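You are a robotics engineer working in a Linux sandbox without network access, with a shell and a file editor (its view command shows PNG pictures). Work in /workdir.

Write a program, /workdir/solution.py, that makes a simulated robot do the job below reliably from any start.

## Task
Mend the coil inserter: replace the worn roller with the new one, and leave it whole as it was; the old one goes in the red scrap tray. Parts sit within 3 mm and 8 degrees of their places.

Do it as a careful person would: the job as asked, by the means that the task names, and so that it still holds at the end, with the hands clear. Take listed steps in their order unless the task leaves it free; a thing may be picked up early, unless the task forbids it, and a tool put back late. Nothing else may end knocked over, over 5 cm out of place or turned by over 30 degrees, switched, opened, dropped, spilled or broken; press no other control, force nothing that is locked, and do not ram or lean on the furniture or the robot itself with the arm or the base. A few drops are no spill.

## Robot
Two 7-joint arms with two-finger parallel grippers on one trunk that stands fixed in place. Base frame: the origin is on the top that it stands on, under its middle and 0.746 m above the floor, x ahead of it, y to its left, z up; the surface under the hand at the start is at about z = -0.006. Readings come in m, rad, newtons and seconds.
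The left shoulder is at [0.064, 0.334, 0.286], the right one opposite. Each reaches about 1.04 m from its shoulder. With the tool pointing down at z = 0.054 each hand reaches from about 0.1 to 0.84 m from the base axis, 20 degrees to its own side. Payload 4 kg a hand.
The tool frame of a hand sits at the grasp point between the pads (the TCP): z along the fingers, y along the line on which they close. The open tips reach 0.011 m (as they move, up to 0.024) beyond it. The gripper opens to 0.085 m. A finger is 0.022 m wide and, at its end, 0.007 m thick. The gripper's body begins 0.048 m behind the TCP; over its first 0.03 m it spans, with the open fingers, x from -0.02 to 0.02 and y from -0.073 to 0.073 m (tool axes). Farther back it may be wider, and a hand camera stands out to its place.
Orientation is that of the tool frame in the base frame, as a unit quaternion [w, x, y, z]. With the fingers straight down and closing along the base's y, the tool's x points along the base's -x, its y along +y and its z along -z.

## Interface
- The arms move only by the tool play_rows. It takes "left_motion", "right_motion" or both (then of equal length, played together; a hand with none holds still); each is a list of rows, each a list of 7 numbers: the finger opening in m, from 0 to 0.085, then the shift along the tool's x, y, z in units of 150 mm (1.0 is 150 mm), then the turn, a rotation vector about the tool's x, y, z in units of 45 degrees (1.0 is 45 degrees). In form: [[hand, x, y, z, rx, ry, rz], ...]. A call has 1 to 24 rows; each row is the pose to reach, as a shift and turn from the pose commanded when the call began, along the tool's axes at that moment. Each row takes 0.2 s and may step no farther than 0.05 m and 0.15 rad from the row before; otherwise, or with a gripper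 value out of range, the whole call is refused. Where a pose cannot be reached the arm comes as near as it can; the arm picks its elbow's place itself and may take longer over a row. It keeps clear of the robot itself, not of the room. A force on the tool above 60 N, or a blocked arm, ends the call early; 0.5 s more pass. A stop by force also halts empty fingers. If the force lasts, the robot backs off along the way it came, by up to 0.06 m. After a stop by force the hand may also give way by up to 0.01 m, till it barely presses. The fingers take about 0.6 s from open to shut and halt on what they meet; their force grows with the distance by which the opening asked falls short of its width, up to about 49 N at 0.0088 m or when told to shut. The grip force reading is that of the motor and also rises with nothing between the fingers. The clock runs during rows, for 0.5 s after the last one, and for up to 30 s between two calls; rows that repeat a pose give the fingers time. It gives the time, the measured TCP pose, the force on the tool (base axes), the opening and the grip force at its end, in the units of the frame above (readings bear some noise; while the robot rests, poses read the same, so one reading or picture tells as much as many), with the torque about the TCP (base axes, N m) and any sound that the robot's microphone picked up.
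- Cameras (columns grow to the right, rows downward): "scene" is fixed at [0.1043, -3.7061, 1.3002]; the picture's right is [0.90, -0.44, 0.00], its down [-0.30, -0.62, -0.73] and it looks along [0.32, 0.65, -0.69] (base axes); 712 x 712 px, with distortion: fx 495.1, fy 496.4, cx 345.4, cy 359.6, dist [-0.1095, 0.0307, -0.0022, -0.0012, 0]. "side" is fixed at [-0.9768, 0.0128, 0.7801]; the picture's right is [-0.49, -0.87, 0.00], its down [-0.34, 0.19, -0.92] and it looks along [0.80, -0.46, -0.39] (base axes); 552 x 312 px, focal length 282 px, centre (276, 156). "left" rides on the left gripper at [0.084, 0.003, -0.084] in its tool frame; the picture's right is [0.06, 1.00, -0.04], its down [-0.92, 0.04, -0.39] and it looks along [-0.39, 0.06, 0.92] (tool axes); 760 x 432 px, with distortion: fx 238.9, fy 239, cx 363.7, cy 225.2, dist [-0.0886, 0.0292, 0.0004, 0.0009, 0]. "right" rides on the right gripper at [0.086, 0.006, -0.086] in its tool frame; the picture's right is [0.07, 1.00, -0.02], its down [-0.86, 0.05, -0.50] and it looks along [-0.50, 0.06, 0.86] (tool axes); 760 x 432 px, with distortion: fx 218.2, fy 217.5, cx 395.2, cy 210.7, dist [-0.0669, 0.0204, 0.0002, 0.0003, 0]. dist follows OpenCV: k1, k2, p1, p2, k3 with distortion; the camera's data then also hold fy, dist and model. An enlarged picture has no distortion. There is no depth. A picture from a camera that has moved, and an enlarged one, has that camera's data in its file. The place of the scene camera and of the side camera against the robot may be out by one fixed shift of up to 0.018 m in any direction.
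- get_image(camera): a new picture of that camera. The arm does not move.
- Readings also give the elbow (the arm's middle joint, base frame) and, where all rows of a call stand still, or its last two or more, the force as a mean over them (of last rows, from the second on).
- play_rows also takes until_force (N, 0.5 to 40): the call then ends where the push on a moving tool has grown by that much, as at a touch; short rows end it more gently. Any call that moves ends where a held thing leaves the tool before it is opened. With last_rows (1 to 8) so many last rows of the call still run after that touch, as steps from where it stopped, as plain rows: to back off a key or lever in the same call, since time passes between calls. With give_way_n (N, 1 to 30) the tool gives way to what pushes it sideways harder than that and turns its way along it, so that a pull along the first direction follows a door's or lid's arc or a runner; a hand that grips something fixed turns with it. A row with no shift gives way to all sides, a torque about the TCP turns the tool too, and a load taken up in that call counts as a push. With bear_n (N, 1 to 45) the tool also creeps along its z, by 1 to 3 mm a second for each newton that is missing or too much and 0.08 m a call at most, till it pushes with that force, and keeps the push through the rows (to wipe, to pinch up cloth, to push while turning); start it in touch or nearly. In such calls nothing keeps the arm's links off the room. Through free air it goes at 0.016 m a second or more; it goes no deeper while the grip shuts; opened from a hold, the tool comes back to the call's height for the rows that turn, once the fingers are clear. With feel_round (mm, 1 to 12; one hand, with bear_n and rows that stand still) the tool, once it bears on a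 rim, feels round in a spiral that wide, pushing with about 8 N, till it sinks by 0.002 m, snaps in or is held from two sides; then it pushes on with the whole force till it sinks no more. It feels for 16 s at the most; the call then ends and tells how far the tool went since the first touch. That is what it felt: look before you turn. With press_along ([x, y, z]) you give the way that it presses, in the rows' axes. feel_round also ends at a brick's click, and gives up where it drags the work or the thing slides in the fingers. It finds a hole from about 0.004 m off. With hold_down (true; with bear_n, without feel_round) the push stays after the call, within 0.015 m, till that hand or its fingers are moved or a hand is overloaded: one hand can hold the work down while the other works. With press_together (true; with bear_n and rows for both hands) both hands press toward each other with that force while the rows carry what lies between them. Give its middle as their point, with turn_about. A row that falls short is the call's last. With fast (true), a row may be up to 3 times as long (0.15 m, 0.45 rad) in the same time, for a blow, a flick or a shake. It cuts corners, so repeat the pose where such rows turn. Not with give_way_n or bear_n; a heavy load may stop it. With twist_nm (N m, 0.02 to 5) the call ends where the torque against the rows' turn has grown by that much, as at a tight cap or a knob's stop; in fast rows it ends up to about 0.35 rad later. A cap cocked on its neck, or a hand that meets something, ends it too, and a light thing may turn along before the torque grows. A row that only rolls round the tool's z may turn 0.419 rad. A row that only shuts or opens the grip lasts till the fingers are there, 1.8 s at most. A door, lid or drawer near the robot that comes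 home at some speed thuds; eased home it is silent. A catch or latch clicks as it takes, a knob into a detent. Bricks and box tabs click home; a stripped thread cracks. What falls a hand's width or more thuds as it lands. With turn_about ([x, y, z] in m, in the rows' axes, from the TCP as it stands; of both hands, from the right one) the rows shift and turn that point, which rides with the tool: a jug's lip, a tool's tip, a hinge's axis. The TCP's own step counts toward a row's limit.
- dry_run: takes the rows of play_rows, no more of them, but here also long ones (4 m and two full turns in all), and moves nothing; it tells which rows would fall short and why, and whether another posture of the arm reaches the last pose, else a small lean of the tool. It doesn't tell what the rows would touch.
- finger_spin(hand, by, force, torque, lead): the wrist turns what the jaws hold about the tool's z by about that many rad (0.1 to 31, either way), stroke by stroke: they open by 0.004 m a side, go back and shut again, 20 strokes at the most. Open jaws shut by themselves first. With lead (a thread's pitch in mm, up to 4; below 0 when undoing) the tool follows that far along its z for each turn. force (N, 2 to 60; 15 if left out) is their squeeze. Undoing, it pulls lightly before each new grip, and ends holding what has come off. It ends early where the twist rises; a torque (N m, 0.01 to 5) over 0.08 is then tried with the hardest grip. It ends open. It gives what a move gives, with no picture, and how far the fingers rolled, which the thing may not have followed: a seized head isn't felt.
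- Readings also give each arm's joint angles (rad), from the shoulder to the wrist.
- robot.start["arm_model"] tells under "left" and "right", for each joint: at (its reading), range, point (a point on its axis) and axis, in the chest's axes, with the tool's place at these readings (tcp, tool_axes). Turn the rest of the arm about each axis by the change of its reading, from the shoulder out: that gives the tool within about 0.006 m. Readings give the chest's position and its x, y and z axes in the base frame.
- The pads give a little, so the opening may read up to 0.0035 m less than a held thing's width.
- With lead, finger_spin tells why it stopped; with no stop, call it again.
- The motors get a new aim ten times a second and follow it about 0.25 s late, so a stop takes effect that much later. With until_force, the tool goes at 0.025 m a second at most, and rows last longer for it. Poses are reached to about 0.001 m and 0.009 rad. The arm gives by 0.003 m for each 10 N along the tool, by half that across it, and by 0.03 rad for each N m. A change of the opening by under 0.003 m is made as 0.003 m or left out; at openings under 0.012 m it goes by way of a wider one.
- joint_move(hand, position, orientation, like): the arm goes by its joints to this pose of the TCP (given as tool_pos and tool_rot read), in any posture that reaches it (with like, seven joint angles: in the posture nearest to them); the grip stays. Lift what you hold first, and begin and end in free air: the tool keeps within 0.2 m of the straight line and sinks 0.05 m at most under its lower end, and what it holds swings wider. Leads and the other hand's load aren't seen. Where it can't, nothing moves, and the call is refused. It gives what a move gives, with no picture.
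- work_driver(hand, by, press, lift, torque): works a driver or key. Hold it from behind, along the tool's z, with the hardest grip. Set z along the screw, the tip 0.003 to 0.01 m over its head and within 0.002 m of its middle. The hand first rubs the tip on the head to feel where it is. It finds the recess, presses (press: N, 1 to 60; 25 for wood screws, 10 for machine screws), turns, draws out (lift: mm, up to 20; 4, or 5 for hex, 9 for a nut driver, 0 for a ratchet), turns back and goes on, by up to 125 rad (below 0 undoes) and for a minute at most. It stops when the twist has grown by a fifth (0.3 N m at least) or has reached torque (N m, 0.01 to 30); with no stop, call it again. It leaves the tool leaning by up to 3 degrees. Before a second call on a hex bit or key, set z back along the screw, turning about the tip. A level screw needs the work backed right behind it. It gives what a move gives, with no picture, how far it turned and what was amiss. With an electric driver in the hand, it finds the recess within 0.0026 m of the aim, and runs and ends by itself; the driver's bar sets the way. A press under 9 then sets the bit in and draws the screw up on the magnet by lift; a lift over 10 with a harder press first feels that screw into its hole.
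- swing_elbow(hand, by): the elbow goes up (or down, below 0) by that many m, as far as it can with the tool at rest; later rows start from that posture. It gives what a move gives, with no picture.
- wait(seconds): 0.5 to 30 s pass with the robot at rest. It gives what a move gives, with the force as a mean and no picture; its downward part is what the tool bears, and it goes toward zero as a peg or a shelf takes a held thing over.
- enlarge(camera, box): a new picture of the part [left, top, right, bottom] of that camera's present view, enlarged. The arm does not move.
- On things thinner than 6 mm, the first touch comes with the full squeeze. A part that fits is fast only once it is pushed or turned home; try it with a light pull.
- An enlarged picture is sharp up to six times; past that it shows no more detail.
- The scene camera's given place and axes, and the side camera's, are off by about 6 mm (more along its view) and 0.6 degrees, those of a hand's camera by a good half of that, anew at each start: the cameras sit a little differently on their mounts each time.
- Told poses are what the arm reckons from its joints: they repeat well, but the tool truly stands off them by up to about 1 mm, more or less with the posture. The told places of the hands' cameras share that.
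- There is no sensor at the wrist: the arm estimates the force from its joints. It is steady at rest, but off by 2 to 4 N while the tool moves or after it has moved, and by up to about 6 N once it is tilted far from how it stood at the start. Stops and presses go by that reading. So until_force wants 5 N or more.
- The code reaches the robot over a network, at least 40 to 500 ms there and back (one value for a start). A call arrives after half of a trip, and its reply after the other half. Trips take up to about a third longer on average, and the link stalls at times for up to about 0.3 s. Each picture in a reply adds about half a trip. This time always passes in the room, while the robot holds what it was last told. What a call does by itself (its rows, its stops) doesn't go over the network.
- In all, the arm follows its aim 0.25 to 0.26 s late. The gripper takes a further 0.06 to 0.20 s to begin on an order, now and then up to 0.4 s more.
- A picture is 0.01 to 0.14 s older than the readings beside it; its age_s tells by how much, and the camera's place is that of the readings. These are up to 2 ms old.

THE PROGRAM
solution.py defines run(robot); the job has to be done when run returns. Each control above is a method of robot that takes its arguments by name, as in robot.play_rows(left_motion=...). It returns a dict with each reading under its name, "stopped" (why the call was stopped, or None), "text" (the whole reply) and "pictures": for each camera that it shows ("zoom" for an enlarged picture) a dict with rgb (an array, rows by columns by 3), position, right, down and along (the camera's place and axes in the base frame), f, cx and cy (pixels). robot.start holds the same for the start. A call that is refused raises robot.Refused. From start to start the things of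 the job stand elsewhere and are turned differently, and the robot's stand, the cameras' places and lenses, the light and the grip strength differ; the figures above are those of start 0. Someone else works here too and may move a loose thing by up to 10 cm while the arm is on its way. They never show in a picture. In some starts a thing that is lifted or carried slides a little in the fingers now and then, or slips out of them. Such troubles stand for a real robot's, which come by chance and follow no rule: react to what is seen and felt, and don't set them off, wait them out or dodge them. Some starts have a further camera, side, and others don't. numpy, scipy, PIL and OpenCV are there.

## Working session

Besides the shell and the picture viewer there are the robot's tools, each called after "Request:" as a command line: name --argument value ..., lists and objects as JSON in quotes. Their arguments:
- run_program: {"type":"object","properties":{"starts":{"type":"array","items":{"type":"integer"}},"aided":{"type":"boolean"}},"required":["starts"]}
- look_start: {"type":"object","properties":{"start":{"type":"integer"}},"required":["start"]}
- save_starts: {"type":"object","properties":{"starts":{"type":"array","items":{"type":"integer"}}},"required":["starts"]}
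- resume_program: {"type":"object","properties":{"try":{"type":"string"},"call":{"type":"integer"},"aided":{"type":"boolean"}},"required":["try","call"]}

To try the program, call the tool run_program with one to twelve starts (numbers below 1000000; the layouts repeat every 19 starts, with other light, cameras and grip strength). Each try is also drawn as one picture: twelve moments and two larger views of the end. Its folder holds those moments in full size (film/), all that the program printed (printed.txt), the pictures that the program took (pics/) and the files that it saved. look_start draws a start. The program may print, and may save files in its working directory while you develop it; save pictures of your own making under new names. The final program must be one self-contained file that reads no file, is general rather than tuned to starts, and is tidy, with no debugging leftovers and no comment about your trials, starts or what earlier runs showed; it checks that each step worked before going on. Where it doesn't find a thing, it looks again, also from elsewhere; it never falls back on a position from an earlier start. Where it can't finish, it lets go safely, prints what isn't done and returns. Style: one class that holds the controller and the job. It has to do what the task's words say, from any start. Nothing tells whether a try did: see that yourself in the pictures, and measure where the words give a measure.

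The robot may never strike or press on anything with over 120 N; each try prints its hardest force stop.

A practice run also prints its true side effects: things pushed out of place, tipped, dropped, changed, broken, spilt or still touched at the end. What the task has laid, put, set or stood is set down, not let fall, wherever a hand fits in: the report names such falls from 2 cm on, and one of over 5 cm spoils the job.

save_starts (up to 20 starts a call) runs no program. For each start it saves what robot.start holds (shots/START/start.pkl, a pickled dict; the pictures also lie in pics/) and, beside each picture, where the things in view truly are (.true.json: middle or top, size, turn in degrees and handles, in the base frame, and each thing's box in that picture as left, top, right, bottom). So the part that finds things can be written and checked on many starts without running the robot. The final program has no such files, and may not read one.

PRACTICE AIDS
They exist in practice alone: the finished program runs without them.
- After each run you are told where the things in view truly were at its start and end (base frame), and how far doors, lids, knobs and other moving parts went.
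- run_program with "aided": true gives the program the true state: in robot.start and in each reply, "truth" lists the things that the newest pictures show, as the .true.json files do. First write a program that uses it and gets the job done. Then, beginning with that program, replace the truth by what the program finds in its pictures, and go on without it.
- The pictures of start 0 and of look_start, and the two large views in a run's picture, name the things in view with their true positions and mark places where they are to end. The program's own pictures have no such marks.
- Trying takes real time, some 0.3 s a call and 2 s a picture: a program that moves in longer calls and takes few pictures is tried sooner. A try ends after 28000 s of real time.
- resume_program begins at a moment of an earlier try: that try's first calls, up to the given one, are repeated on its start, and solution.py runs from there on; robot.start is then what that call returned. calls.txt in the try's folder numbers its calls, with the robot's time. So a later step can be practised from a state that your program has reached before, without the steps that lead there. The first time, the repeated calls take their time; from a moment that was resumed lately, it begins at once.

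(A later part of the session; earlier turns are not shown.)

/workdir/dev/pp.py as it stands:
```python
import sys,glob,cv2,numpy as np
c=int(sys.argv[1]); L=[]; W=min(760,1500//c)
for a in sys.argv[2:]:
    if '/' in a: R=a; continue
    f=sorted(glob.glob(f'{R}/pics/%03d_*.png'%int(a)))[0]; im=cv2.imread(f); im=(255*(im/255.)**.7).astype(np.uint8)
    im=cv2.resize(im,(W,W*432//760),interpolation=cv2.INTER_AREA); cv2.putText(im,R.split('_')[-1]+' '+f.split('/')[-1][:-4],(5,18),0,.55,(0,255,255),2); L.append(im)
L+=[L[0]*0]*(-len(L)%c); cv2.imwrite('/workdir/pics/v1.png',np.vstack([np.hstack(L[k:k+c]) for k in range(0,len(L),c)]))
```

Request:
run_program --starts '[221,222,223,224,225,226,227,228,229,230,231,232]'

```text
start 221: the program ran to its end; ended at 264 s after 175 calls; force stops 0; side effects: none; picture: runs/038_start221/film.png
truly, at the start (base frame, m): new roller middle [0.345, 0.143, 0.017], turned 163.0 degrees; bearing clip middle [0.339, -0.058, 0.082], turned -89.0 degrees; bearing clip middle [0.342, -0.22, 0.082], turned -89.0 degrees; worn roller middle [0.34, -0.139, 0.063], turned -89.0 degrees; scrap tray top [0.328, -0.379, 0.004], turned -96.0 degrees; roller leaflet middle [0.588, -0.062, 0.136], turned -90.0 degrees; banded greyboard pack middle [0.58, -0.633, 0.025], turned -67.0 degrees; banded greyboard pack middle [0.578, -0.629, 0.008], turned -64.0 degrees; red scrap tray middle [0.328, -0.379, 0.014], turned -96.0 degrees; green binding disc middle [0.359, 0.237, 0.019], turned 1.0 degrees; red binding disc middle [0.321, 0.236, 0.019], turned 1.0 degrees; disc binding leaflet middle [0.593, 0.406, 0.136], turned -89.0 degrees
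truly, at the end (base frame, m): new roller middle [0.341, -0.139, 0.063], turned 91.0 degrees; bearing clip middle [0.339, -0.058, 0.082], turned -89.0 degrees; bearing clip middle [0.342, -0.22, 0.082], turned -89.0 degrees; worn roller middle [0.329, -0.378, 0.021], turned 174.0 degrees; scrap tray top [0.329, -0.379, 0.004], turned -96.0 degrees; punched pocket notebook middle [0.297, 0.566, 0.049], turned 1.0 degrees; red scrap tray middle [0.329, -0.379, 0.014], turned -96.0 degrees
The new roller is in, both clips are home and the worn roller is in the tray.

start 222: the program ran to its end; ended at 244 s after 170 calls; force stops 0; side effects: none; picture: runs/038_start222/film.png
truly, at the start (base frame, m): new roller middle [0.252, 0.069, 0.015], turned -163.0 degrees; bearing clip middle [0.311, 0.033, 0.083], turned -76.0 degrees; bearing clip middle [0.351, -0.133, 0.083], turned -76.0 degrees; worn roller middle [0.331, -0.05, 0.063], turned -76.0 degrees; scrap tray top [0.332, -0.297, 0.001], turned -91.0 degrees; red scrap tray middle [0.332, -0.297, 0.01], turned -91.0 degrees; roller leaflet middle [0.579, -0.091, 0.129], turned -79.0 degrees; green binding disc middle [0.276, 0.323, 0.018], turned 14.0 degrees; red binding disc middle [0.234, 0.313, 0.018], turned 14.0 degrees
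truly, at the end (base frame, m): new roller middle [0.331, -0.05, 0.063], turned -76.0 degrees; bearing clip middle [0.311, 0.033, 0.083], turned -76.0 degrees; bearing clip middle [0.351, -0.133, 0.083], turned -76.0 degrees; worn roller middle [0.335, -0.293, 0.018], turned -1.0 degrees; scrap tray top [0.332, -0.297, 0.001], turned -91.0 degrees; disc binding leaflet middle [0.459, 0.537, 0.129], turned -76.0 degrees; blue binding disc middle [0.192, 0.302, 0.018], turned 14.0 degrees; yellow binding disc middle [0.15, 0.292, 0.018], turned 14.0 degrees; green binding disc middle [0.276, 0.323, 0.018], turned 14.0 degrees
The new roller is in, both clips are home and the worn roller is in the tray.

start 223: the program ran to its end; ended at 273 s after 179 calls; force stops 0; side effects: none; picture: runs/038_start223/film.png
truly, at the start (base frame, m): new roller middle [0.18, 0.016, 0.017], turned -67.0 degrees; bearing clip middle [0.289, 0.028, 0.086], turned -85.0 degrees; bearing clip middle [0.304, -0.144, 0.086], turned -85.0 degrees; worn roller middle [0.297, -0.058, 0.066], turned -85.0 degrees; scrap tray top [0.256, -0.239, 0.003], turned -99.0 degrees; roller leaflet middle [0.55, -0.085, 0.142], turned -84.0 degrees; banded greyboard pack middle [0.564, -0.472, 0.026], turned -103.0 degrees; banded greyboard pack middle [0.564, -0.468, 0.008], turned -100.0 degrees; red scrap tray middle [0.256, -0.239, 0.012], turned -99.0 degrees
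truly, at the end (base frame, m): new roller middle [0.296, -0.057, 0.066], turned -85.0 degrees; bearing clip middle [0.289, 0.028, 0.086], turned -86.0 degrees; bearing clip middle [0.304, -0.144, 0.086], turned -85.0 degrees; worn roller middle [0.255, -0.237, 0.02], turned -9.0 degrees; scrap tray top [0.256, -0.24, 0.003], turned -99.0 degrees; punched pocket notebook middle [0.207, 0.642, 0.052], turned 5.0 degrees; yellow binding disc middle [0.174, 0.309, 0.019], turned 5.0 degrees; blue binding disc middle [0.215, 0.312, 0.019], turned 5.0 degrees; red binding disc middle [0.256, 0.314, 0.019], turned 5.0 degrees; green binding disc middle [0.296, 0.318, 0.019], turned 5.0 degrees
The new roller is in, both clips are home and the worn roller is in the tray.

start 224: the program ran to its end; ended at 470 s after 260 calls; force stops 0; side effects: none; picture: runs/038_start224/film.png
truly, at the start (base frame, m): new roller middle [0.231, -0.288, 0.014], turned -71.0 degrees; bearing clip middle [0.315, -0.164, 0.083], turned -87.0 degrees; bearing clip middle [0.325, -0.336, 0.083], turned -87.0 degrees; worn roller middle [0.32, -0.25, 0.063], turned -87.0 degrees; scrap tray top [0.268, -0.452, 0.0], turned -88.0 degrees; roller leaflet middle [0.546, -0.291, 0.121], turned -85.0 degrees; red scrap tray middle [0.268, -0.452, 0.01], turned -88.0 degrees; green binding disc middle [0.333, 0.126, 0.017], turned 3.0 degrees; red binding disc middle [0.29, 0.124, 0.017], turned 3.0 degrees; window handle middle [0.724, -0.102, 0.732], turned to 0.0 degrees (shut 0.0, open 90.0)
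truly, at the end (base frame, m): new roller middle [0.319, -0.249, 0.063], turned -87.0 degrees; bearing clip middle [0.315, -0.164, 0.083], turned 93.0 degrees; bearing clip middle [0.325, -0.336, 0.083], turned 94.0 degrees; worn roller middle [0.268, -0.452, 0.018], turned -178.0 degrees; scrap tray top [0.268, -0.452, 0.0], turned -88.0 degrees; punched pocket notebook middle [0.25, 0.452, 0.052], turned 3.0 degrees; red scrap tray middle [0.268, -0.452, 0.01], turned -88.0 degrees
truly, parts that move: window handle turns from 0 (shut) to 90 (open) degrees: 0 at the start, 0 to 0 on the way, 0 at the end
Trying again: the new roller has slipped out of the fingers
Trying again: the bearing clip is not where it was
Trying again: the fingers missed the bearing clip
Trying again: the bearing clip doesn't come to rest where it should
The new roller is in, both clips are home and the worn roller is in the tray.

start 225: the program ran to its end; ended at 276 s after 177 calls; force stops 0; side effects: none; picture: runs/038_start225/film.png
truly, at the start (base frame, m): new roller middle [0.236, -0.04, 0.013], turned -128.0 degrees; bearing clip middle [0.365, -0.017, 0.076], turned -95.0 degrees; bearing clip middle [0.349, -0.174, 0.076], turned -95.0 degrees; worn roller middle [0.357, -0.096, 0.057], turned -95.0 degrees; scrap tray top [0.34, -0.278, 0.0], turned -127.0 degrees; roller leaflet middle [0.589, -0.123, 0.123], turned -97.0 degrees; banded greyboard pack middle [0.509, -0.615, 0.023], turned -108.0 degrees; banded greyboard pack middle [0.51, -0.612, 0.005], turned -105.0 degrees; red scrap tray middle [0.34, -0.278, 0.009], turned -127.0 degrees; green binding disc middle [0.423, 0.275, 0.016], turned -5.0 degrees
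truly, at the end (base frame, m): new roller middle [0.357, -0.095, 0.057], turned -96.0 degrees; bearing clip middle [0.365, -0.017, 0.076], turned -95.0 degrees; bearing clip middle [0.349, -0.174, 0.076], turned -95.0 degrees; worn roller middle [0.339, -0.281, 0.016], turned -37.0 degrees; scrap tray top [0.34, -0.278, 0.0], turned -127.0 degrees; punched pocket notebook middle [0.393, 0.609, 0.049], turned -5.0 degrees
The new roller is in, both clips are home and the worn roller is in the tray.

start 226: the program ran to its end; ended at 257 s after 169 calls; force stops 0; side effects: none; picture: runs/038_start226/film.png
truly, at the start (base frame, m): new roller middle [0.288, 0.157, 0.015], turned -153.0 degrees; bearing clip middle [0.331, -0.012, 0.079], turned -81.0 degrees; bearing clip middle [0.355, -0.17, 0.079], turned -81.0 degrees; worn roller middle [0.343, -0.091, 0.06], turned -81.0 degrees; scrap tray top [0.307, -0.344, 0.002], turned -85.0 degrees; roller leaflet middle [0.586, -0.053, 0.131], turned -81.0 degrees; red scrap tray middle [0.307, -0.344, 0.013], turned -85.0 degrees; green binding disc middle [0.32, 0.284, 0.02], turned 9.0 degrees
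truly, at the end (base frame, m): new roller middle [0.344, -0.09, 0.06], turned -81.0 degrees; bearing clip middle [0.331, -0.012, 0.079], turned -82.0 degrees; bearing clip middle [0.355, -0.17, 0.079], turned -81.0 degrees; worn roller middle [0.306, -0.344, 0.019], turned 5.0 degrees; scrap tray top [0.307, -0.344, 0.002], turned -85.0 degrees; red scrap tray middle [0.307, -0.344, 0.013], turned -85.0 degrees
The new roller is in, both clips are home and the worn roller is in the tray.

start 227: the program ran to its end; ended at 370 s after 218 calls; force stops 0; side effects: none; picture: runs/038_start227/film.png
truly, at the start (base frame, m): new roller middle [0.148, 0.069, 0.018], turned 39.0 degrees; bearing clip middle [0.242, 0.003, 0.076], turned -51.0 degrees; bearing clip middle [0.341, -0.12, 0.076], turned -51.0 degrees; worn roller middle [0.291, -0.058, 0.057], turned -51.0 degrees; scrap tray top [0.413, -0.184, 0.0], turned -52.0 degrees; roller leaflet middle [0.494, 0.095, 0.128], turned -49.0 degrees; red scrap tray middle [0.413, -0.184, 0.01], turned -52.0 degrees; banded greyboard pack middle [0.76, -0.337, 0.022], turned -59.0 degrees; banded greyboard pack middle [0.758, -0.333, 0.004], turned -56.0 degrees; window handle middle [0.532, 0.296, 0.732], turned to 0.0 degrees (shut 0.0, open 90.0)
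truly, at the end (base frame, m): new roller middle [0.291, -0.058, 0.057], turned 129.0 degrees; bearing clip middle [0.242, 0.003, 0.076], turned -51.0 degrees; bearing clip middle [0.341, -0.12, 0.076], turned -51.0 degrees; worn roller middle [0.416, -0.186, 0.016], turned 38.0 degrees; scrap tray top [0.413, -0.184, 0.0], turned -52.0 degrees; roller leaflet middle [0.494, 0.095, 0.128], turned -49.0 degrees; green binding disc middle [0.077, 0.251, 0.015], turned 39.0 degrees; disc binding leaflet middle [0.156, 0.526, 0.128], turned -51.0 degrees; red binding disc middle [0.047, 0.226, 0.015], turned 39.0 degrees; blue binding disc middle [0.016, 0.201, 0.015], turned 39.0 degrees; window handle middle [0.532, 0.296, 0.732], turned to 0.0 degrees (shut 0.0, open 90.0)
truly, parts that move: window handle turns from 0 (shut) to 90 (open) degrees: 0 at the start, 0 to 0 on the way, 0 at the end
Trying again: the bearing clip has slipped out of the fingers
The new roller is in, both clips are home and the worn roller is in the tray.

start 228: the program ran to its end; ended at 282 s after 174 calls; force stops 0; side effects: none; picture: runs/038_start228/film.png
truly, at the start (base frame, m): new roller middle [0.176, -0.231, 0.011], turned 147.0 degrees; bearing clip middle [0.248, -0.077, 0.074], turned -57.0 degrees; bearing clip middle [0.335, -0.21, 0.074], turned -57.0 degrees; worn roller middle [0.291, -0.143, 0.055], turned -57.0 degrees; scrap tray top [0.365, -0.34, -0.002], turned -49.0 degrees; red scrap tray middle [0.365, -0.34, 0.007], turned -49.0 degrees; roller leaflet middle [0.437, 0.075, 0.119], turned -61.0 degrees; banded greyboard pack middle [0.752, -0.453, 0.021], turned -67.0 degrees; window handle middle [0.566, 0.186,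 0.73], turned to 0.0 degrees (shut 0.0, open 90.0); banded greyboard pack middle [0.751, -0.45, 0.003], turned -64.0 degrees
truly, at the end (base frame, m): new roller middle [0.292, -0.144, 0.055], turned 123.0 degrees; bearing clip middle [0.248, -0.077, 0.074], turned -57.0 degrees; bearing clip middle [0.335, -0.21, 0.074], turned -57.0 degrees; worn roller middle [0.363, -0.341, 0.014], turned -139.0 degrees; scrap tray top [0.365, -0.34, -0.002], turned -49.0 degrees; disc binding leaflet middle [0.214, 0.452, 0.119], turned -57.0 degrees; roller leaflet middle [0.437, 0.075, 0.119], turned -61.0 degrees; green binding disc middle [0.106, 0.184, 0.012], turned 33.0 degrees; red binding disc middle [0.075, 0.163, 0.012], turned 33.0 degrees; blue binding disc middle [0.044, 0.143, 0.012], turned 33.0 degrees
truly, parts that move: window handle turns from 0 (shut) to 90 (open) degrees: 0 at the start, 0 to 0 on the way, 0 at the end
The new roller is in, both clips are home and the worn roller is in the tray.

start 229: the program ran to its end; ended at 264 s after 175 calls; force stops 0; side effects: none; picture: runs/038_start229/film.png
truly, at the start (base frame, m): new roller middle [0.319, 0.153, 0.013], turned 16.0 degrees; bearing clip middle [0.343, -0.039, 0.081], turned -95.0 degrees; bearing clip middle [0.329, -0.208, 0.081], turned -95.0 degrees; worn roller middle [0.336, -0.124, 0.061], turned -95.0 degrees; scrap tray top [0.267, -0.337, -0.001], turned -117.0 degrees; roller leaflet middle [0.583, -0.225, 0.118], turned -94.0 degrees; banded greyboard pack middle [0.528, -0.635, 0.021], turned -115.0 degrees; red scrap tray middle [0.267, -0.337, 0.008], turned -117.0 degrees; banded greyboard pack middle [0.529, -0.632, 0.003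], turned -111.0 degrees; green binding disc middle [0.395, 0.248, 0.015], turned -5.0 degrees; red binding disc middle [0.355, 0.251, 0.015], turned -5.0 degrees; blue binding disc middle [0.316, 0.255, 0.015], turned -5.0 degrees
truly, at the end (base frame, m): new roller middle [0.336, -0.123, 0.061], turned 85.0 degrees; bearing clip middle [0.343, -0.039, 0.081], turned -95.0 degrees; bearing clip middle [0.329, -0.208, 0.081], turned -95.0 degrees; worn roller middle [0.269, -0.338, 0.016], turned -27.0 degrees; scrap tray top [0.268, -0.338, -0.001], turned -117.0 degrees; punched pocket notebook middle [0.361, 0.581, 0.047], turned -5.0 degrees; red scrap tray middle [0.268, -0.338, 0.008], turned -117.0 degrees
The new roller is in, both clips are home and the worn roller is in the tray.

start 230: the program ran to its end; ended at 292 s after 170 calls; force stops 0; side effects: none; picture: runs/038_start230/film.png
truly, at the start (base frame, m): new roller middle [0.105, -0.115, 0.009], turned 73.0 degrees; bearing clip middle [0.327, -0.08, 0.073], turned -45.0 degrees; bearing clip middle [0.439, -0.193, 0.073], turned -45.0 degrees; worn roller middle [0.383, -0.136, 0.054], turned -45.0 degrees; scrap tray top [0.46, -0.345, -0.004], turned -64.0 degrees; roller leaflet middle [0.538, 0.048, 0.123], turned -47.0 degrees; red scrap tray middle [0.46, -0.345, 0.007], turned -64.0 degrees
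truly, at the end (base frame, m): new roller middle [0.384, -0.137, 0.054], turned 135.0 degrees; bearing clip middle [0.327, -0.08, 0.073], turned -44.0 degrees; bearing clip middle [0.439, -0.193, 0.073], turned -43.0 degrees; worn roller middle [0.46, -0.347, 0.013], turned 26.0 degrees; scrap tray top [0.461, -0.345, -0.004], turned -64.0 degrees; disc binding leaflet middle [0.189, 0.432, 0.123], turned -45.0 degrees; green binding disc middle [0.137, 0.148, 0.011], turned 45.0 degrees; red binding disc middle [0.11, 0.122, 0.011], turned 45.0 degrees; blue binding disc middle [0.083, 0.095, 0.011], turned 45.0 degrees; roller leaflet middle [0.538, 0.048, 0.123], turned -47.0 degrees
The new roller is in, both clips are home and the worn roller is in the tray.

start 231: the program ran to its end; ended at 473 s after 272 calls; force stops 0; side effects: none; picture: runs/038_start231/film.png
truly, at the start (base frame, m): new roller middle [0.169, -0.001, 0.015], turned -174.0 degrees; bearing clip middle [0.321, -0.022, 0.08], turned -89.0 degrees; bearing clip middle [0.324, -0.184, 0.08], turned -89.0 degrees; worn roller middle [0.322, -0.103, 0.061], turned -89.0 degrees; scrap tray top [0.283, -0.341, 0.002], turned -88.0 degrees; roller leaflet middle [0.585, -0.145, 0.138], turned -88.0 degrees; red scrap tray middle [0.283, -0.341, 0.013], turned -88.0 degrees; banded greyboard pack middle [0.523, -0.571, 0.025], turned -97.0 degrees; banded greyboard pack middle [0.523, -0.567, 0.007], turned -94.0 degrees; green binding disc middle [0.341, 0.273, 0.016], turned 1.0 degrees
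truly, at the end (base frame, m): new roller middle [0.322, -0.102, 0.061], turned -89.0 degrees; bearing clip middle [0.321, -0.022, 0.08], turned 91.0 degrees; bearing clip middle [0.324, -0.184, 0.08], turned -90.0 degrees; worn roller middle [0.284, -0.341, 0.019], turned -178.0 degrees; scrap tray top [0.283, -0.341, 0.002], turned -88.0 degrees; red scrap tray middle [0.283, -0.341, 0.013], turned -88.0 degrees
Trying again: the fingers missed the bearing clip
Trying again: the bearing clip has slipped out of the fingers
The new roller is in, both clips are home and the worn roller is in the tray.

start 232: the program ran to its end; ended at 284 s after 179 calls; force stops 0; side effects: none; picture: runs/038_start232/film.png
truly, at the start (base frame, m): new roller middle [0.241, 0.007, 0.014], turned -99.0 degrees; bearing clip middle [0.328, 0.035, 0.081], turned -80.0 degrees; bearing clip middle [0.358, -0.129, 0.081], turned -80.0 degrees; worn roller middle [0.343, -0.047, 0.061], turned -80.0 degrees; scrap tray top [0.338, -0.303, 0.001], turned -77.0 degrees; roller leaflet middle [0.602, 0.009, 0.137], turned -79.0 degrees; red scrap tray middle [0.338, -0.303, 0.011], turned -77.0 degrees
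truly, at the end (base frame, m): new roller middle [0.343, -0.047, 0.061], turned -80.0 degrees; bearing clip middle [0.358, -0.129, 0.081], turned -80.0 degrees; worn roller middle [0.337, -0.304, 0.018], turned -167.0 degrees; scrap tray top [0.339, -0.303, 0.001], turned -77.0 degrees; punched pocket notebook middle [0.187, 0.641, 0.048], turned 10.0 degrees
The new roller is in, both clips are home and the worn roller is in the tray.
```

```bash
cd /workdir; a=($(ls runs/038_start232/pics | grep png | cut -c1-3)); b=($(ls runs/038_start224/pics | grep png | cut -c1-3)); python3 dev/pp.py 3 runs/038_start232 ${a[-12]} ${a[-11]} ${a[-6]} ${a[-3]} ${a[-2]} runs/038_start224 ${b[-2]}
```

```text
(no output)
```

View /workdir/pics/v1.png

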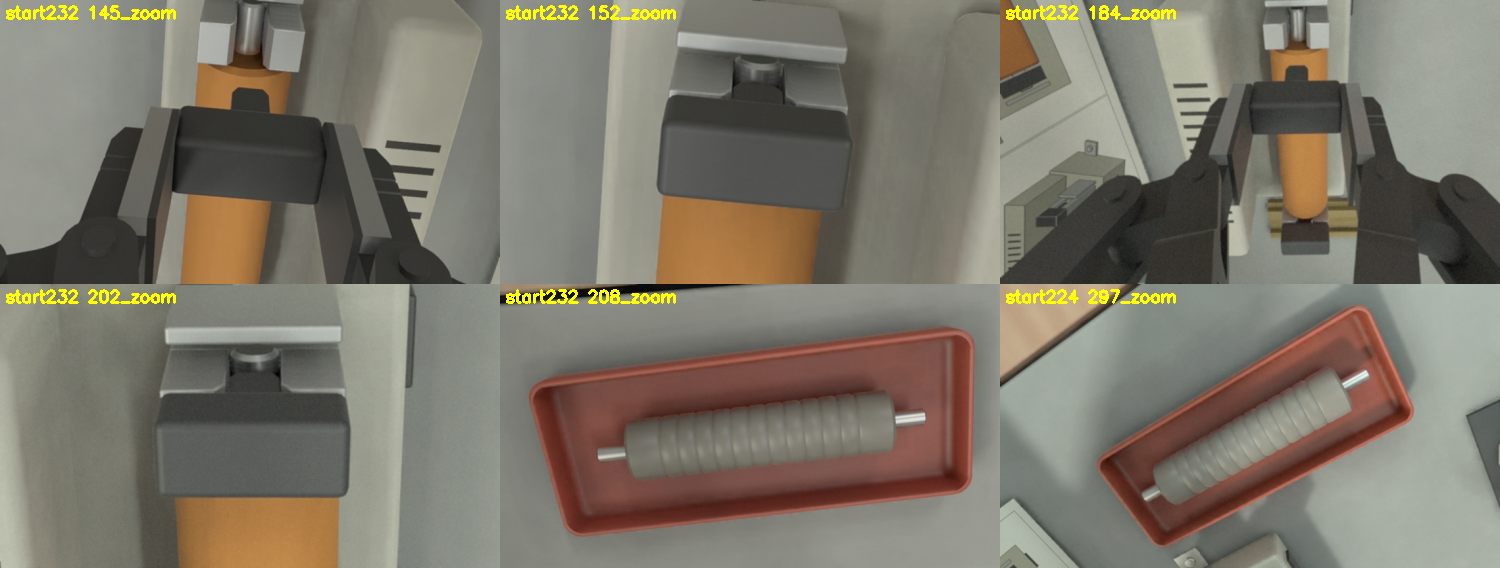

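View /workdir/runs/038_start232/film.png

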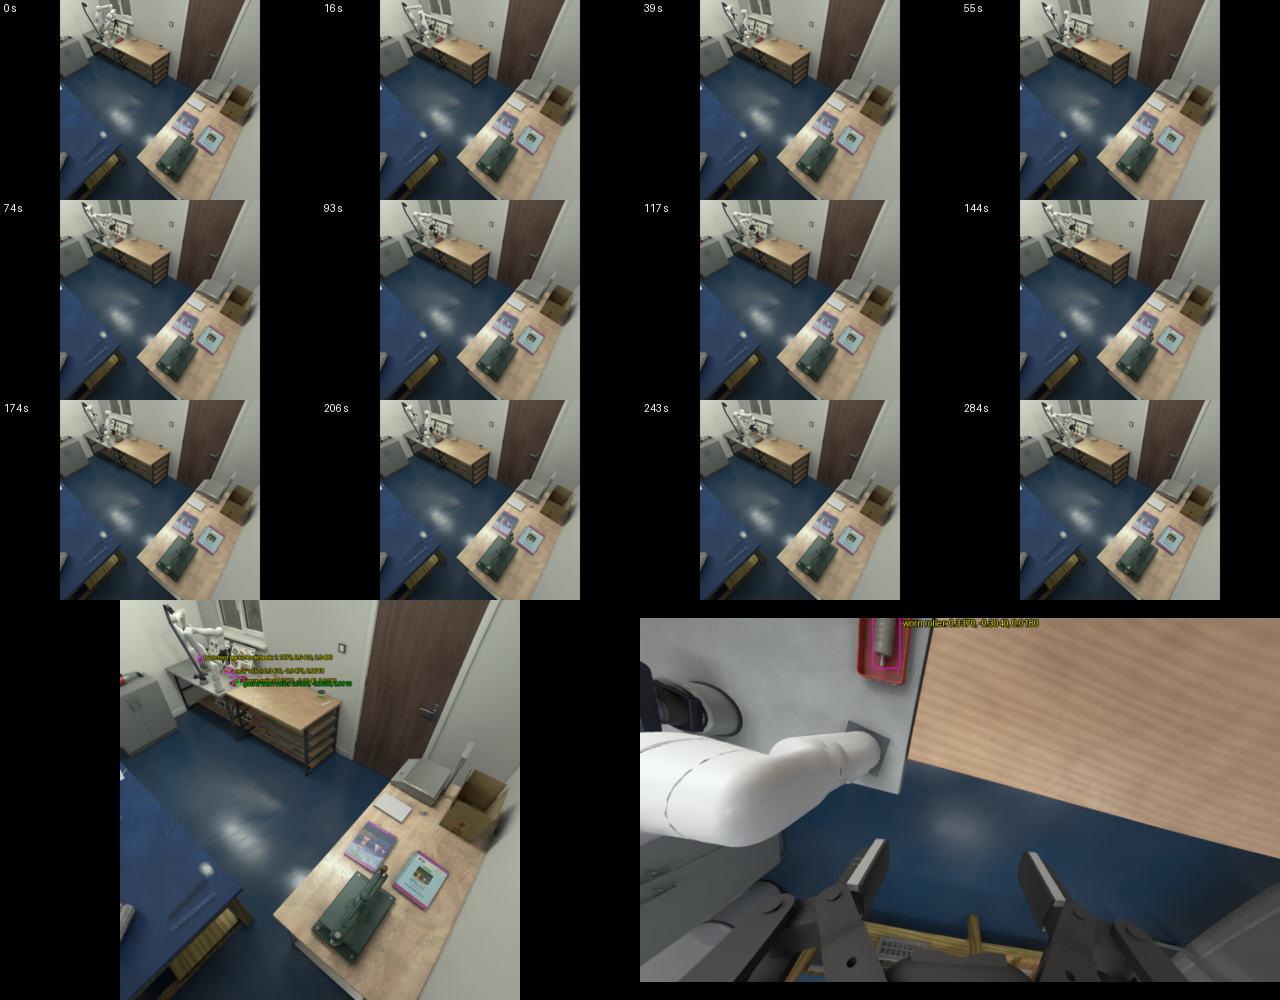

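Request:
run_program --starts '[1007,2015,3023,4031,5039,6047,7055,8063,9071,10079,11087,12095]'

```text
start 1007: the program ran to its end; ended at 275 s after 173 calls; force stops 0; side effects: none; picture: runs/039_start1007/film.png
truly, at the start (base frame, m): new roller middle [0.176, -0.231, 0.011], turned 147.0 degrees; bearing clip middle [0.248, -0.077, 0.074], turned -57.0 degrees; bearing clip middle [0.335, -0.21, 0.074], turned -57.0 degrees; worn roller middle [0.291, -0.143, 0.055], turned -57.0 degrees; scrap tray top [0.365, -0.34, -0.002], turned -49.0 degrees; roller leaflet middle [0.437, 0.075, 0.119], turned -61.0 degrees; red scrap tray middle [0.365, -0.34, 0.007], turned -49.0 degrees
truly, at the end (base frame, m): new roller middle [0.291, -0.144, 0.055], turned 123.0 degrees; bearing clip middle [0.248, -0.077, 0.074], turned -57.0 degrees; bearing clip middle [0.335, -0.21, 0.074], turned -57.0 degrees; worn roller middle [0.366, -0.343, 0.014], turned -139.0 degrees; scrap tray top [0.365, -0.34, -0.002], turned -49.0 degrees; disc binding leaflet middle [0.214, 0.452, 0.119], turned -57.0 degrees; roller leaflet middle [0.437, 0.075, 0.119], turned -61.0 degrees; green binding disc middle [0.106, 0.183, 0.012], turned 33.0 degrees; red binding disc middle [0.075, 0.163, 0.012], turned 33.0 degrees; blue binding disc middle [0.044, 0.143, 0.012], turned 33.0 degrees
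The new roller is in, both clips are home and the worn roller is in the tray.

start 2015: the program ran to its end; ended at 306 s after 187 calls; force stops 0; side effects: none; picture: runs/039_start2015/film.png
truly, at the start (base frame, m): new roller middle [0.319, 0.153, 0.013], turned 16.0 degrees; bearing clip middle [0.343, -0.039, 0.081], turned -95.0 degrees; bearing clip middle [0.329, -0.208, 0.081], turned -95.0 degrees; worn roller middle [0.336, -0.124, 0.061], turned -95.0 degrees; scrap tray top [0.267, -0.337, -0.001], turned -117.0 degrees; roller leaflet middle [0.583, -0.225, 0.118], turned -94.0 degrees; banded greyboard pack middle [0.528, -0.635, 0.021], turned -115.0 degrees; banded greyboard pack middle [0.529, -0.632, 0.003], turned -111.0 degrees; red scrap tray middle [0.267, -0.337, 0.008], turned -117.0 degrees; green binding disc middle [0.395, 0.248, 0.015], turned -5.0 degrees
truly, at the end (base frame, m): new roller middle [0.336, -0.123, 0.061], turned 85.0 degrees; bearing clip middle [0.343, -0.039, 0.081], turned -93.0 degrees; worn roller middle [0.268, -0.338, 0.016], turned -27.0 degrees; scrap tray top [0.268, -0.338, -0.001], turned -117.0 degrees; punched pocket notebook middle [0.361, 0.581, 0.047], turned -5.0 degrees; red scrap tray middle [0.268, -0.338, 0.008], turned -117.0 degrees
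Trying again: something is in the way of the new roller
Trying again: the new roller is not where it was
The new roller is in, both clips are home and the worn roller is in the tray.

start 3023: the program ran to its end; ended at 250 s after 168 calls; force stops 0; side effects: none; picture: runs/039_start3023/film.png
truly, at the start (base frame, m): new roller middle [0.104, -0.115, 0.009], turned 73.0 degrees; bearing clip middle [0.326, -0.08, 0.073], turned -45.0 degrees; bearing clip middle [0.439, -0.193, 0.073], turned -45.0 degrees; worn roller middle [0.383, -0.137, 0.054], turned -45.0 degrees; scrap tray top [0.46, -0.345, -0.004], turned -64.0 degrees; roller leaflet middle [0.538, 0.048, 0.123], turned -47.0 degrees; red scrap tray middle [0.46, -0.345, 0.007], turned -64.0 degrees
truly, at the end (base frame, m): new roller middle [0.383, -0.137, 0.054], turned 135.0 degrees; bearing clip middle [0.326, -0.08, 0.073], turned -45.0 degrees; bearing clip middle [0.439, -0.193, 0.073], turned -45.0 degrees; worn roller middle [0.461, -0.347, 0.013], turned 27.0 degrees; scrap tray top [0.46, -0.345, -0.004], turned -64.0 degrees; disc binding leaflet middle [0.19, 0.432, 0.123], turned -45.0 degrees; green binding disc middle [0.137, 0.148, 0.011], turned 45.0 degrees; red binding disc middle [0.11, 0.122, 0.011], turned 45.0 degrees; blue binding disc middle [0.083, 0.095, 0.011], turned 45.0 degrees; roller leaflet middle [0.538, 0.048, 0.123], turned -47.0 degrees
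The new roller is in, both clips are home and the worn roller is in the tray.

start 4031: the program ran to its end; ended at 317 s after 178 calls; force stops 0; side effects: none; picture: runs/039_start4031/film.png
truly, at the start (base frame, m): new roller middle [0.169, -0.001, 0.015], turned -174.0 degrees; bearing clip middle [0.321, -0.022, 0.08], turned -89.0 degrees; bearing clip middle [0.324, -0.184, 0.08], turned -89.0 degrees; worn roller middle [0.322, -0.103, 0.061], turned -89.0 degrees; scrap tray top [0.283, -0.341, 0.002], turned -88.0 degrees; roller leaflet middle [0.585, -0.145, 0.138], turned -88.0 degrees; banded greyboard pack middle [0.523, -0.571, 0.025], turned -97.0 degrees; banded greyboard pack middle [0.523, -0.567, 0.007], turned -94.0 degrees; red scrap tray middle [0.283, -0.341, 0.013], turned -88.0 degrees
truly, at the end (base frame, m): new roller middle [0.322, -0.104, 0.061], turned -89.0 degrees; bearing clip middle [0.321, -0.022, 0.08], turned -90.0 degrees; bearing clip middle [0.324, -0.184, 0.08], turned -89.0 degrees; worn roller middle [0.284, -0.34, 0.019], turned -178.0 degrees; scrap tray top [0.283, -0.34, 0.002], turned -88.0 degrees; punched pocket notebook middle [0.281, 0.602, 0.047], turned 1.0 degrees; red scrap tray middle [0.283, -0.34, 0.013], turned -88.0 degrees
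Trying again: the bearing clip has slipped out of the fingers
The new roller is in, both clips are home and the worn roller is in the tray.

start 5039: the program ran to its end; ended at 267 s after 182 calls; force stops 0; side effects: none; picture: runs/039_start5039/film.png
truly, at the start (base frame, m): new roller middle [0.241, 0.007, 0.014], turned -99.0 degrees; bearing clip middle [0.328, 0.035, 0.081], turned -80.0 degrees; bearing clip middle [0.358, -0.129, 0.081], turned -80.0 degrees; worn roller middle [0.343, -0.047, 0.061], turned -80.0 degrees; scrap tray top [0.338, -0.303, 0.001], turned -77.0 degrees; red scrap tray middle [0.338, -0.303, 0.011], turned -77.0 degrees; roller leaflet middle [0.602, 0.009, 0.137], turned -79.0 degrees; banded greyboard pack middle [0.652, -0.508, 0.024], turned -29.0 degrees; banded greyboard pack middle [0.649, -0.506, 0.006], turned -25.0 degrees
truly, at the end (base frame, m): new roller middle [0.343, -0.046, 0.061], turned -80.0 degrees; bearing clip middle [0.328, 0.035, 0.081], turned -80.0 degrees; bearing clip middle [0.358, -0.129, 0.081], turned -79.0 degrees; worn roller middle [0.342, -0.29, 0.018], turned -164.0 degrees; scrap tray top [0.339, -0.302, 0.001], turned -77.0 degrees; punched pocket notebook middle [0.187, 0.641, 0.048], turned 10.0 degrees; yellow binding disc middle [0.188, 0.306, 0.016], turned 10.0 degrees
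Trying again: the worn roller has slipped out of the fingers
The new roller is in, both clips are home and the worn roller is in the tray.

start 6047: the program ran to its end; ended at 327 s after 182 calls; force stops 0; side effects: none; picture: runs/039_start6047/film.png
truly, at the start (base frame, m): new roller middle [0.427, 0.1, 0.016], turned 128.0 degrees; bearing clip middle [0.353, -0.042, 0.08], turned -97.0 degrees; bearing clip middle [0.334, -0.198, 0.08], turned -97.0 degrees; worn roller middle [0.343, -0.12, 0.061], turned -97.0 degrees; scrap tray top [0.274, -0.301, 0.003], turned -91.0 degrees; green binding disc middle [0.421, 0.249, 0.021], turned -7.0 degrees; banded greyboard pack middle [0.487, -0.589, 0.027], turned -110.0 degrees; roller leaflet middle [0.588, -0.179, 0.129], turned -98.0 degrees; banded greyboard pack middle [0.488, -0.586, 0.009], turned -106.0 degrees; red binding disc middle [0.378, 0.254, 0.021], turned -7.0 degrees; blue binding disc middle [0.336, 0.259, 0.021], turned -7.0 degrees; disc binding leaflet middle [0.668, 0.384, 0.129], turned -97.0 degrees; red scrap tray middle [0.274, -0.301, 0.013], turned -91.0 degrees; yellow binding disc middle [0.293, 0.264, 0.021], turned -7.0 degrees
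truly, at the end (base frame, m): new roller middle [0.343, -0.12, 0.061], turned -97.0 degrees; bearing clip middle [0.353, -0.042, 0.08], turned -97.0 degrees; bearing clip middle [0.334, -0.198, 0.08], turned -96.0 degrees; worn roller middle [0.269, -0.304, 0.02], turned 179.0 degrees; scrap tray top [0.274, -0.301, 0.003], turned -91.0 degrees; punched pocket notebook middle [0.397, 0.583, 0.056], turned -7.0 degrees
Trying again: something is in the way of the new roller
The new roller is in, both clips are home and the worn roller is in the tray.

start 7055: the program ran to its end; ended at 256 s after 172 calls; force stops 0; side effects: none; picture: runs/039_start7055/film.png
truly, at the start (base frame, m): new roller middle [0.401, 0.199, 0.016], turned -23.0 degrees; bearing clip middle [0.331, 0.021, 0.081], turned -87.0 degrees; bearing clip middle [0.341, -0.14, 0.081], turned -87.0 degrees; worn roller middle [0.336, -0.059, 0.062], turned -87.0 degrees; scrap tray top [0.287, -0.222, 0.003], turned -93.0 degrees; roller leaflet middle [0.564, -0.09, 0.133], turned -88.0 degrees; red scrap tray middle [0.287, -0.222, 0.014], turned -93.0 degrees; green binding disc middle [0.339, 0.316, 0.018], turned 3.0 degrees; red binding disc middle [0.301, 0.314, 0.018], turned 3.0 degrees; blue binding disc middle [0.263, 0.311, 0.018], turned 3.0 degrees; yellow binding disc middle [0.226, 0.31, 0.018], turned 3.0 degrees
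truly, at the end (base frame, m): new roller middle [0.336, -0.06, 0.062], turned -87.0 degrees; bearing clip middle [0.331, 0.021, 0.081], turned -86.0 degrees; bearing clip middle [0.341, -0.14, 0.081], turned -86.0 degrees; worn roller middle [0.285, -0.224, 0.02], turned -3.0 degrees; scrap tray top [0.287, -0.222, 0.003], turned -93.0 degrees; punched pocket notebook middle [0.262, 0.642, 0.048], turned 3.0 degrees; yellow binding disc middle [0.226, 0.31, 0.018], turned 3.0 degrees
The new roller is in, both clips are home and the worn roller is in the tray.

start 8063: the program ran to its end; ended at 369 s after 229 calls; force stops 0; side effects: none; picture: runs/039_start8063/film.png
truly, at the start (base frame, m): new roller middle [0.253, 0.011, 0.013], turned -79.0 degrees; bearing clip middle [0.346, 0.02, 0.077], turned -88.0 degrees; bearing clip middle [0.352, -0.141, 0.077], turned -88.0 degrees; worn roller middle [0.349, -0.06, 0.058], turned -88.0 degrees; scrap tray top [0.301, -0.284, -0.001], turned -75.0 degrees; roller leaflet middle [0.567, 0.025, 0.135], turned -91.0 degrees; red scrap tray middle [0.301, -0.284, 0.009], turned -75.0 degrees; banded greyboard pack middle [0.582, -0.53, 0.023], turned -131.0 degrees; banded greyboard pack middle [0.584, -0.527, 0.005], turned -127.0 degrees
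truly, at the end (base frame, m): new roller middle [0.349, -0.06, 0.058], turned -88.0 degrees; bearing clip middle [0.346, 0.02, 0.077], turned -87.0 degrees; bearing clip middle [0.352, -0.141, 0.077], turned -88.0 degrees; worn roller middle [0.296, -0.289, 0.016], turned -166.0 degrees; scrap tray top [0.301, -0.284, -0.001], turned -75.0 degrees; punched pocket notebook middle [0.289, 0.643, 0.046], turned 2.0 degrees
Trying again: the bearing clip has slipped out of the fingers
Trying again: the bearing clip has slipped out of the fingers
Trying again: the fingers missed the bearing clip
The new roller is in, both clips are home and the worn roller is in the tray.

start 9071: the program ran to its end; ended at 310 s after 182 calls; force stops 0; side effects: none; picture: runs/039_start9071/film.png
truly, at the start (base frame, m): new roller middle [0.166, 0.07, 0.017], turned -34.0 degrees; bearing clip middle [0.363, 0.023, 0.088], turned -88.0 degrees; bearing clip middle [0.37, -0.154, 0.088], turned -88.0 degrees; worn roller middle [0.366, -0.065, 0.067], turned -88.0 degrees; scrap tray top [0.378, -0.306, 0.002], turned -116.0 degrees; roller leaflet middle [0.579, 0.044, 0.129], turned -85.0 degrees; green binding disc middle [0.382, 0.311, 0.018], turned 2.0 degrees; red binding disc middle [0.342, 0.31, 0.018], turned 2.0 degrees; red scrap tray middle [0.378, -0.306, 0.011], turned -116.0 degrees; blue binding disc middle [0.301, 0.308, 0.018], turned 2.0 degrees; yellow binding disc middle [0.261, 0.306, 0.018], turned 2.0 degrees; banded greyboard pack middle [0.61, -0.547, 0.027], turned -107.0 degrees; banded greyboard pack middle [0.611, -0.543, 0.008], turned -103.0 degrees
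truly, at the end (base frame, m): new roller middle [0.366, -0.065, 0.067], turned -88.0 degrees; bearing clip middle [0.363, 0.023, 0.088], turned -88.0 degrees; bearing clip middle [0.37, -0.154, 0.088], turned -87.0 degrees; worn roller middle [0.378, -0.307, 0.02], turned -26.0 degrees; scrap tray top [0.378, -0.306, 0.002], turned -116.0 degrees; punched pocket notebook middle [0.308, 0.638, 0.051], turned 2.0 degrees
The new roller is in, both clips are home and the worn roller is in the tray.

start 10079: the program ran to its end; ended at 265 s after 174 calls; force stops 0; side effects: none; picture: runs/039_start10079/film.png
truly, at the start (base frame, m): new roller middle [0.287, 0.124, 0.02], turned 14.0 degrees; bearing clip middle [0.341, 0.029, 0.082], turned -76.0 degrees; bearing clip middle [0.381, -0.137, 0.082], turned -76.0 degrees; worn roller middle [0.361, -0.054, 0.062], turned -76.0 degrees; scrap tray top [0.331, -0.251, -0.001], turned 96.0 degrees; red scrap tray middle [0.331, -0.251, 0.009], turned 96.0 degrees; roller leaflet middle [0.602, 0.029, 0.121], turned -77.0 degrees; green binding disc middle [0.302, 0.317, 0.016], turned 14.0 degrees; red binding disc middle [0.262, 0.307, 0.016], turned 14.0 degrees; blue binding disc middle [0.223, 0.298, 0.016], turned 14.0 degrees; banded greyboard pack middle [0.692, -0.481, 0.022], turned -77.0 degrees; yellow binding disc middle [0.184, 0.288, 0.016], turned 14.0 degrees; banded greyboard pack middle [0.691, -0.477, 0.005], turned -73.0 degrees
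truly, at the end (base frame, m): new roller middle [0.361, -0.053, 0.062], turned 104.0 degrees; bearing clip middle [0.341, 0.029, 0.082], turned -77.0 degrees; bearing clip middle [0.381, -0.137, 0.082], turned -78.0 degrees; worn roller middle [0.329, -0.248, 0.017], turned 5.0 degrees; scrap tray top [0.331, -0.251, -0.001], turned 96.0 degrees; punched pocket notebook middle [0.164, 0.624, 0.049], turned 14.0 degrees; yellow binding disc middle [0.184, 0.288, 0.016], turned 14.0 degrees; blue binding disc middle [0.223, 0.298, 0.016], turned 14.0 degrees; red binding disc middle [0.262, 0.307, 0.016], turned 14.0 degrees; green binding disc middle [0.302, 0.317, 0.016], turned 14.0 degrees
The new roller is in, both clips are home and the worn roller is in the tray.

start 11087: the program ran to its end; ended at 270 s after 168 calls; force stops 0; side effects: none; picture: runs/039_start11087/film.png
truly, at the start (base frame, m): new roller middle [0.151, 0.045, 0.017], turned 40.0 degrees; bearing clip middle [0.245, -0.019, 0.076], turned -50.0 degrees; bearing clip middle [0.348, -0.143, 0.076], turned -50.0 degrees; worn roller middle [0.297, -0.081, 0.057], turned -50.0 degrees; scrap tray top [0.373, -0.256, -0.002], turned -70.0 degrees; roller leaflet middle [0.435, 0.111, 0.129], turned -51.0 degrees; red scrap tray middle [0.373, -0.256, 0.008], turned -70.0 degrees
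truly, at the end (base frame, m): new roller middle [0.297, -0.08, 0.057], turned -50.0 degrees; bearing clip middle [0.245, -0.019, 0.076], turned -51.0 degrees; bearing clip middle [0.348, -0.143, 0.076], turned -50.0 degrees; worn roller middle [0.376, -0.26, 0.015], turned 20.0 degrees; scrap tray top [0.374, -0.256, -0.002], turned -70.0 degrees; roller leaflet middle [0.435, 0.111, 0.129], turned -51.0 degrees; disc binding leaflet middle [0.152, 0.502, 0.129], turned -50.0 degrees; green binding disc middle [0.079, 0.225, 0.014], turned 40.0 degrees; red binding disc middle [0.048, 0.2, 0.014], turned 40.0 degrees; blue binding disc middle [0.018, 0.174, 0.014], turned 40.0 degrees; window handle middle [0.532, 0.278, 0.731], turned to 0.0 degrees (shut 0.0, open 90.0)
truly, parts that move: window handle turns from 0 (shut) to 90 (open) degrees: 0 at the start, 0 to 0 on the way, 0 at the end
The new roller is in, both clips are home and the worn roller is in the tray.

start 12095: the program ran to its end; ended at 280 s after 185 calls; force stops 0; side effects: none; picture: runs/039_start12095/film.png
truly, at the start (base frame, m): new roller middle [0.206, 0.227, 0.012], turned 17.0 degrees; bearing clip middle [0.293, 0.05, 0.076], turned -77.0 degrees; bearing clip middle [0.33, -0.106, 0.076], turned -77.0 degrees; worn roller middle [0.311, -0.028, 0.057], turned -77.0 degrees; scrap tray top [0.365, -0.227, -0.001], turned -95.0 degrees; roller leaflet middle [0.567, 0.032, 0.13], turned -77.0 degrees; red scrap tray middle [0.365, -0.227, 0.009], turned -95.0 degrees; green binding disc middle [0.25, 0.343, 0.013], turned 13.0 degrees; red binding disc middle [0.214, 0.334, 0.013], turned 13.0 degrees; blue binding disc middle [0.177, 0.325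, 0.013], turned 13.0 degrees
truly, at the end (base frame, m): new roller middle [0.312, -0.028, 0.057], turned 103.0 degrees; bearing clip middle [0.293, 0.05, 0.076], turned -77.0 degrees; bearing clip middle [0.33, -0.106, 0.076], turned -77.0 degrees; worn roller middle [0.367, -0.224, 0.015], turned -6.0 degrees; scrap tray top [0.365, -0.227, -0.001], turned -95.0 degrees; punched pocket notebook middle [0.12, 0.651, 0.044], turned 13.0 degrees; disc binding leaflet middle [0.444, 0.557, 0.13], turned -77.0 degrees; blue binding disc middle [0.177, 0.325, 0.013], turned 13.0 degrees; red binding disc middle [0.214, 0.334, 0.013], turned 13.0 degrees; yellow binding disc middle [0.141, 0.317, 0.013], turned 13.0 degrees
The new roller is in, both clips are home and the worn roller is in the tray.
```

```bash
cd /workdir; ls runs/039_start5039/pics | grep png | sed 's/.png//' | tr '\n' ' '; a=($(ls runs/039_start2015/pics | grep png | cut -c1-3)); echo; echo ${a[@]: -16}
```

```text
000_left 000_right 000_scene 000_side 002_zoom 006_zoom 008_right 011_zoom 014_zoom 017_zoom 024_right 025_zoom 027_zoom 028_zoom 029_zoom 030_zoom 033_zoom 035_right 036_zoom 039_zoom 041_right 043_zoom 050_zoom 052_zoom 059_zoom 062_right 068_zoom 074_zoom 076_zoom 084_zoom 086_zoom 092_left 100_right 101_zoom 102_zoom 104_zoom 105_zoom 106_zoom 108_zoom 111_right 112_zoom 114_zoom 116_zoom 117_zoom 120_zoom 124_right 127_right 129_zoom 130_right 137_zoom 139_zoom 144_zoom 146_zoom 148_zoom 149_zoom 157_zoom 168_zoom 176_zoom 180_zoom 182_zoom 184_zoom 185_zoom 192_zoom 206_zoom 211_zoom 212_zoom 
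149 154 156 160 161 168 179 181 185 187 190 191 197 208 217 218
```

```bash
cd /workdir; python3 dev/pp.py 3 runs/039_start5039 106 108 120 runs/039_start2015 179 190 208; sed -n '80,100p' runs/039_start5039/calls.txt | tr '\n' ';'
```

```text
80 128.4 s get_image;81 129.4 s enlarge;82 130.2 s enlarge;83 131.3 s enlarge;84 132.1 s enlarge;85 133.1 s enlarge;86 136.4 s play_rows;87 136.5 s enlarge;88 137.8 s play_rows;89 137.9 s get_image;90 138.3 s enlarge;91 141.4 s play_rows;92 141.5 s enlarge;93 143.3 s play_rows;94 143.4 s enlarge;95 143.6 s enlarge;96 147.0 s play_rows;97 147.1 s enlarge;98 148.4 s play_rows;99 151.2 s play_rows;100 152.9 s play_rows;
```

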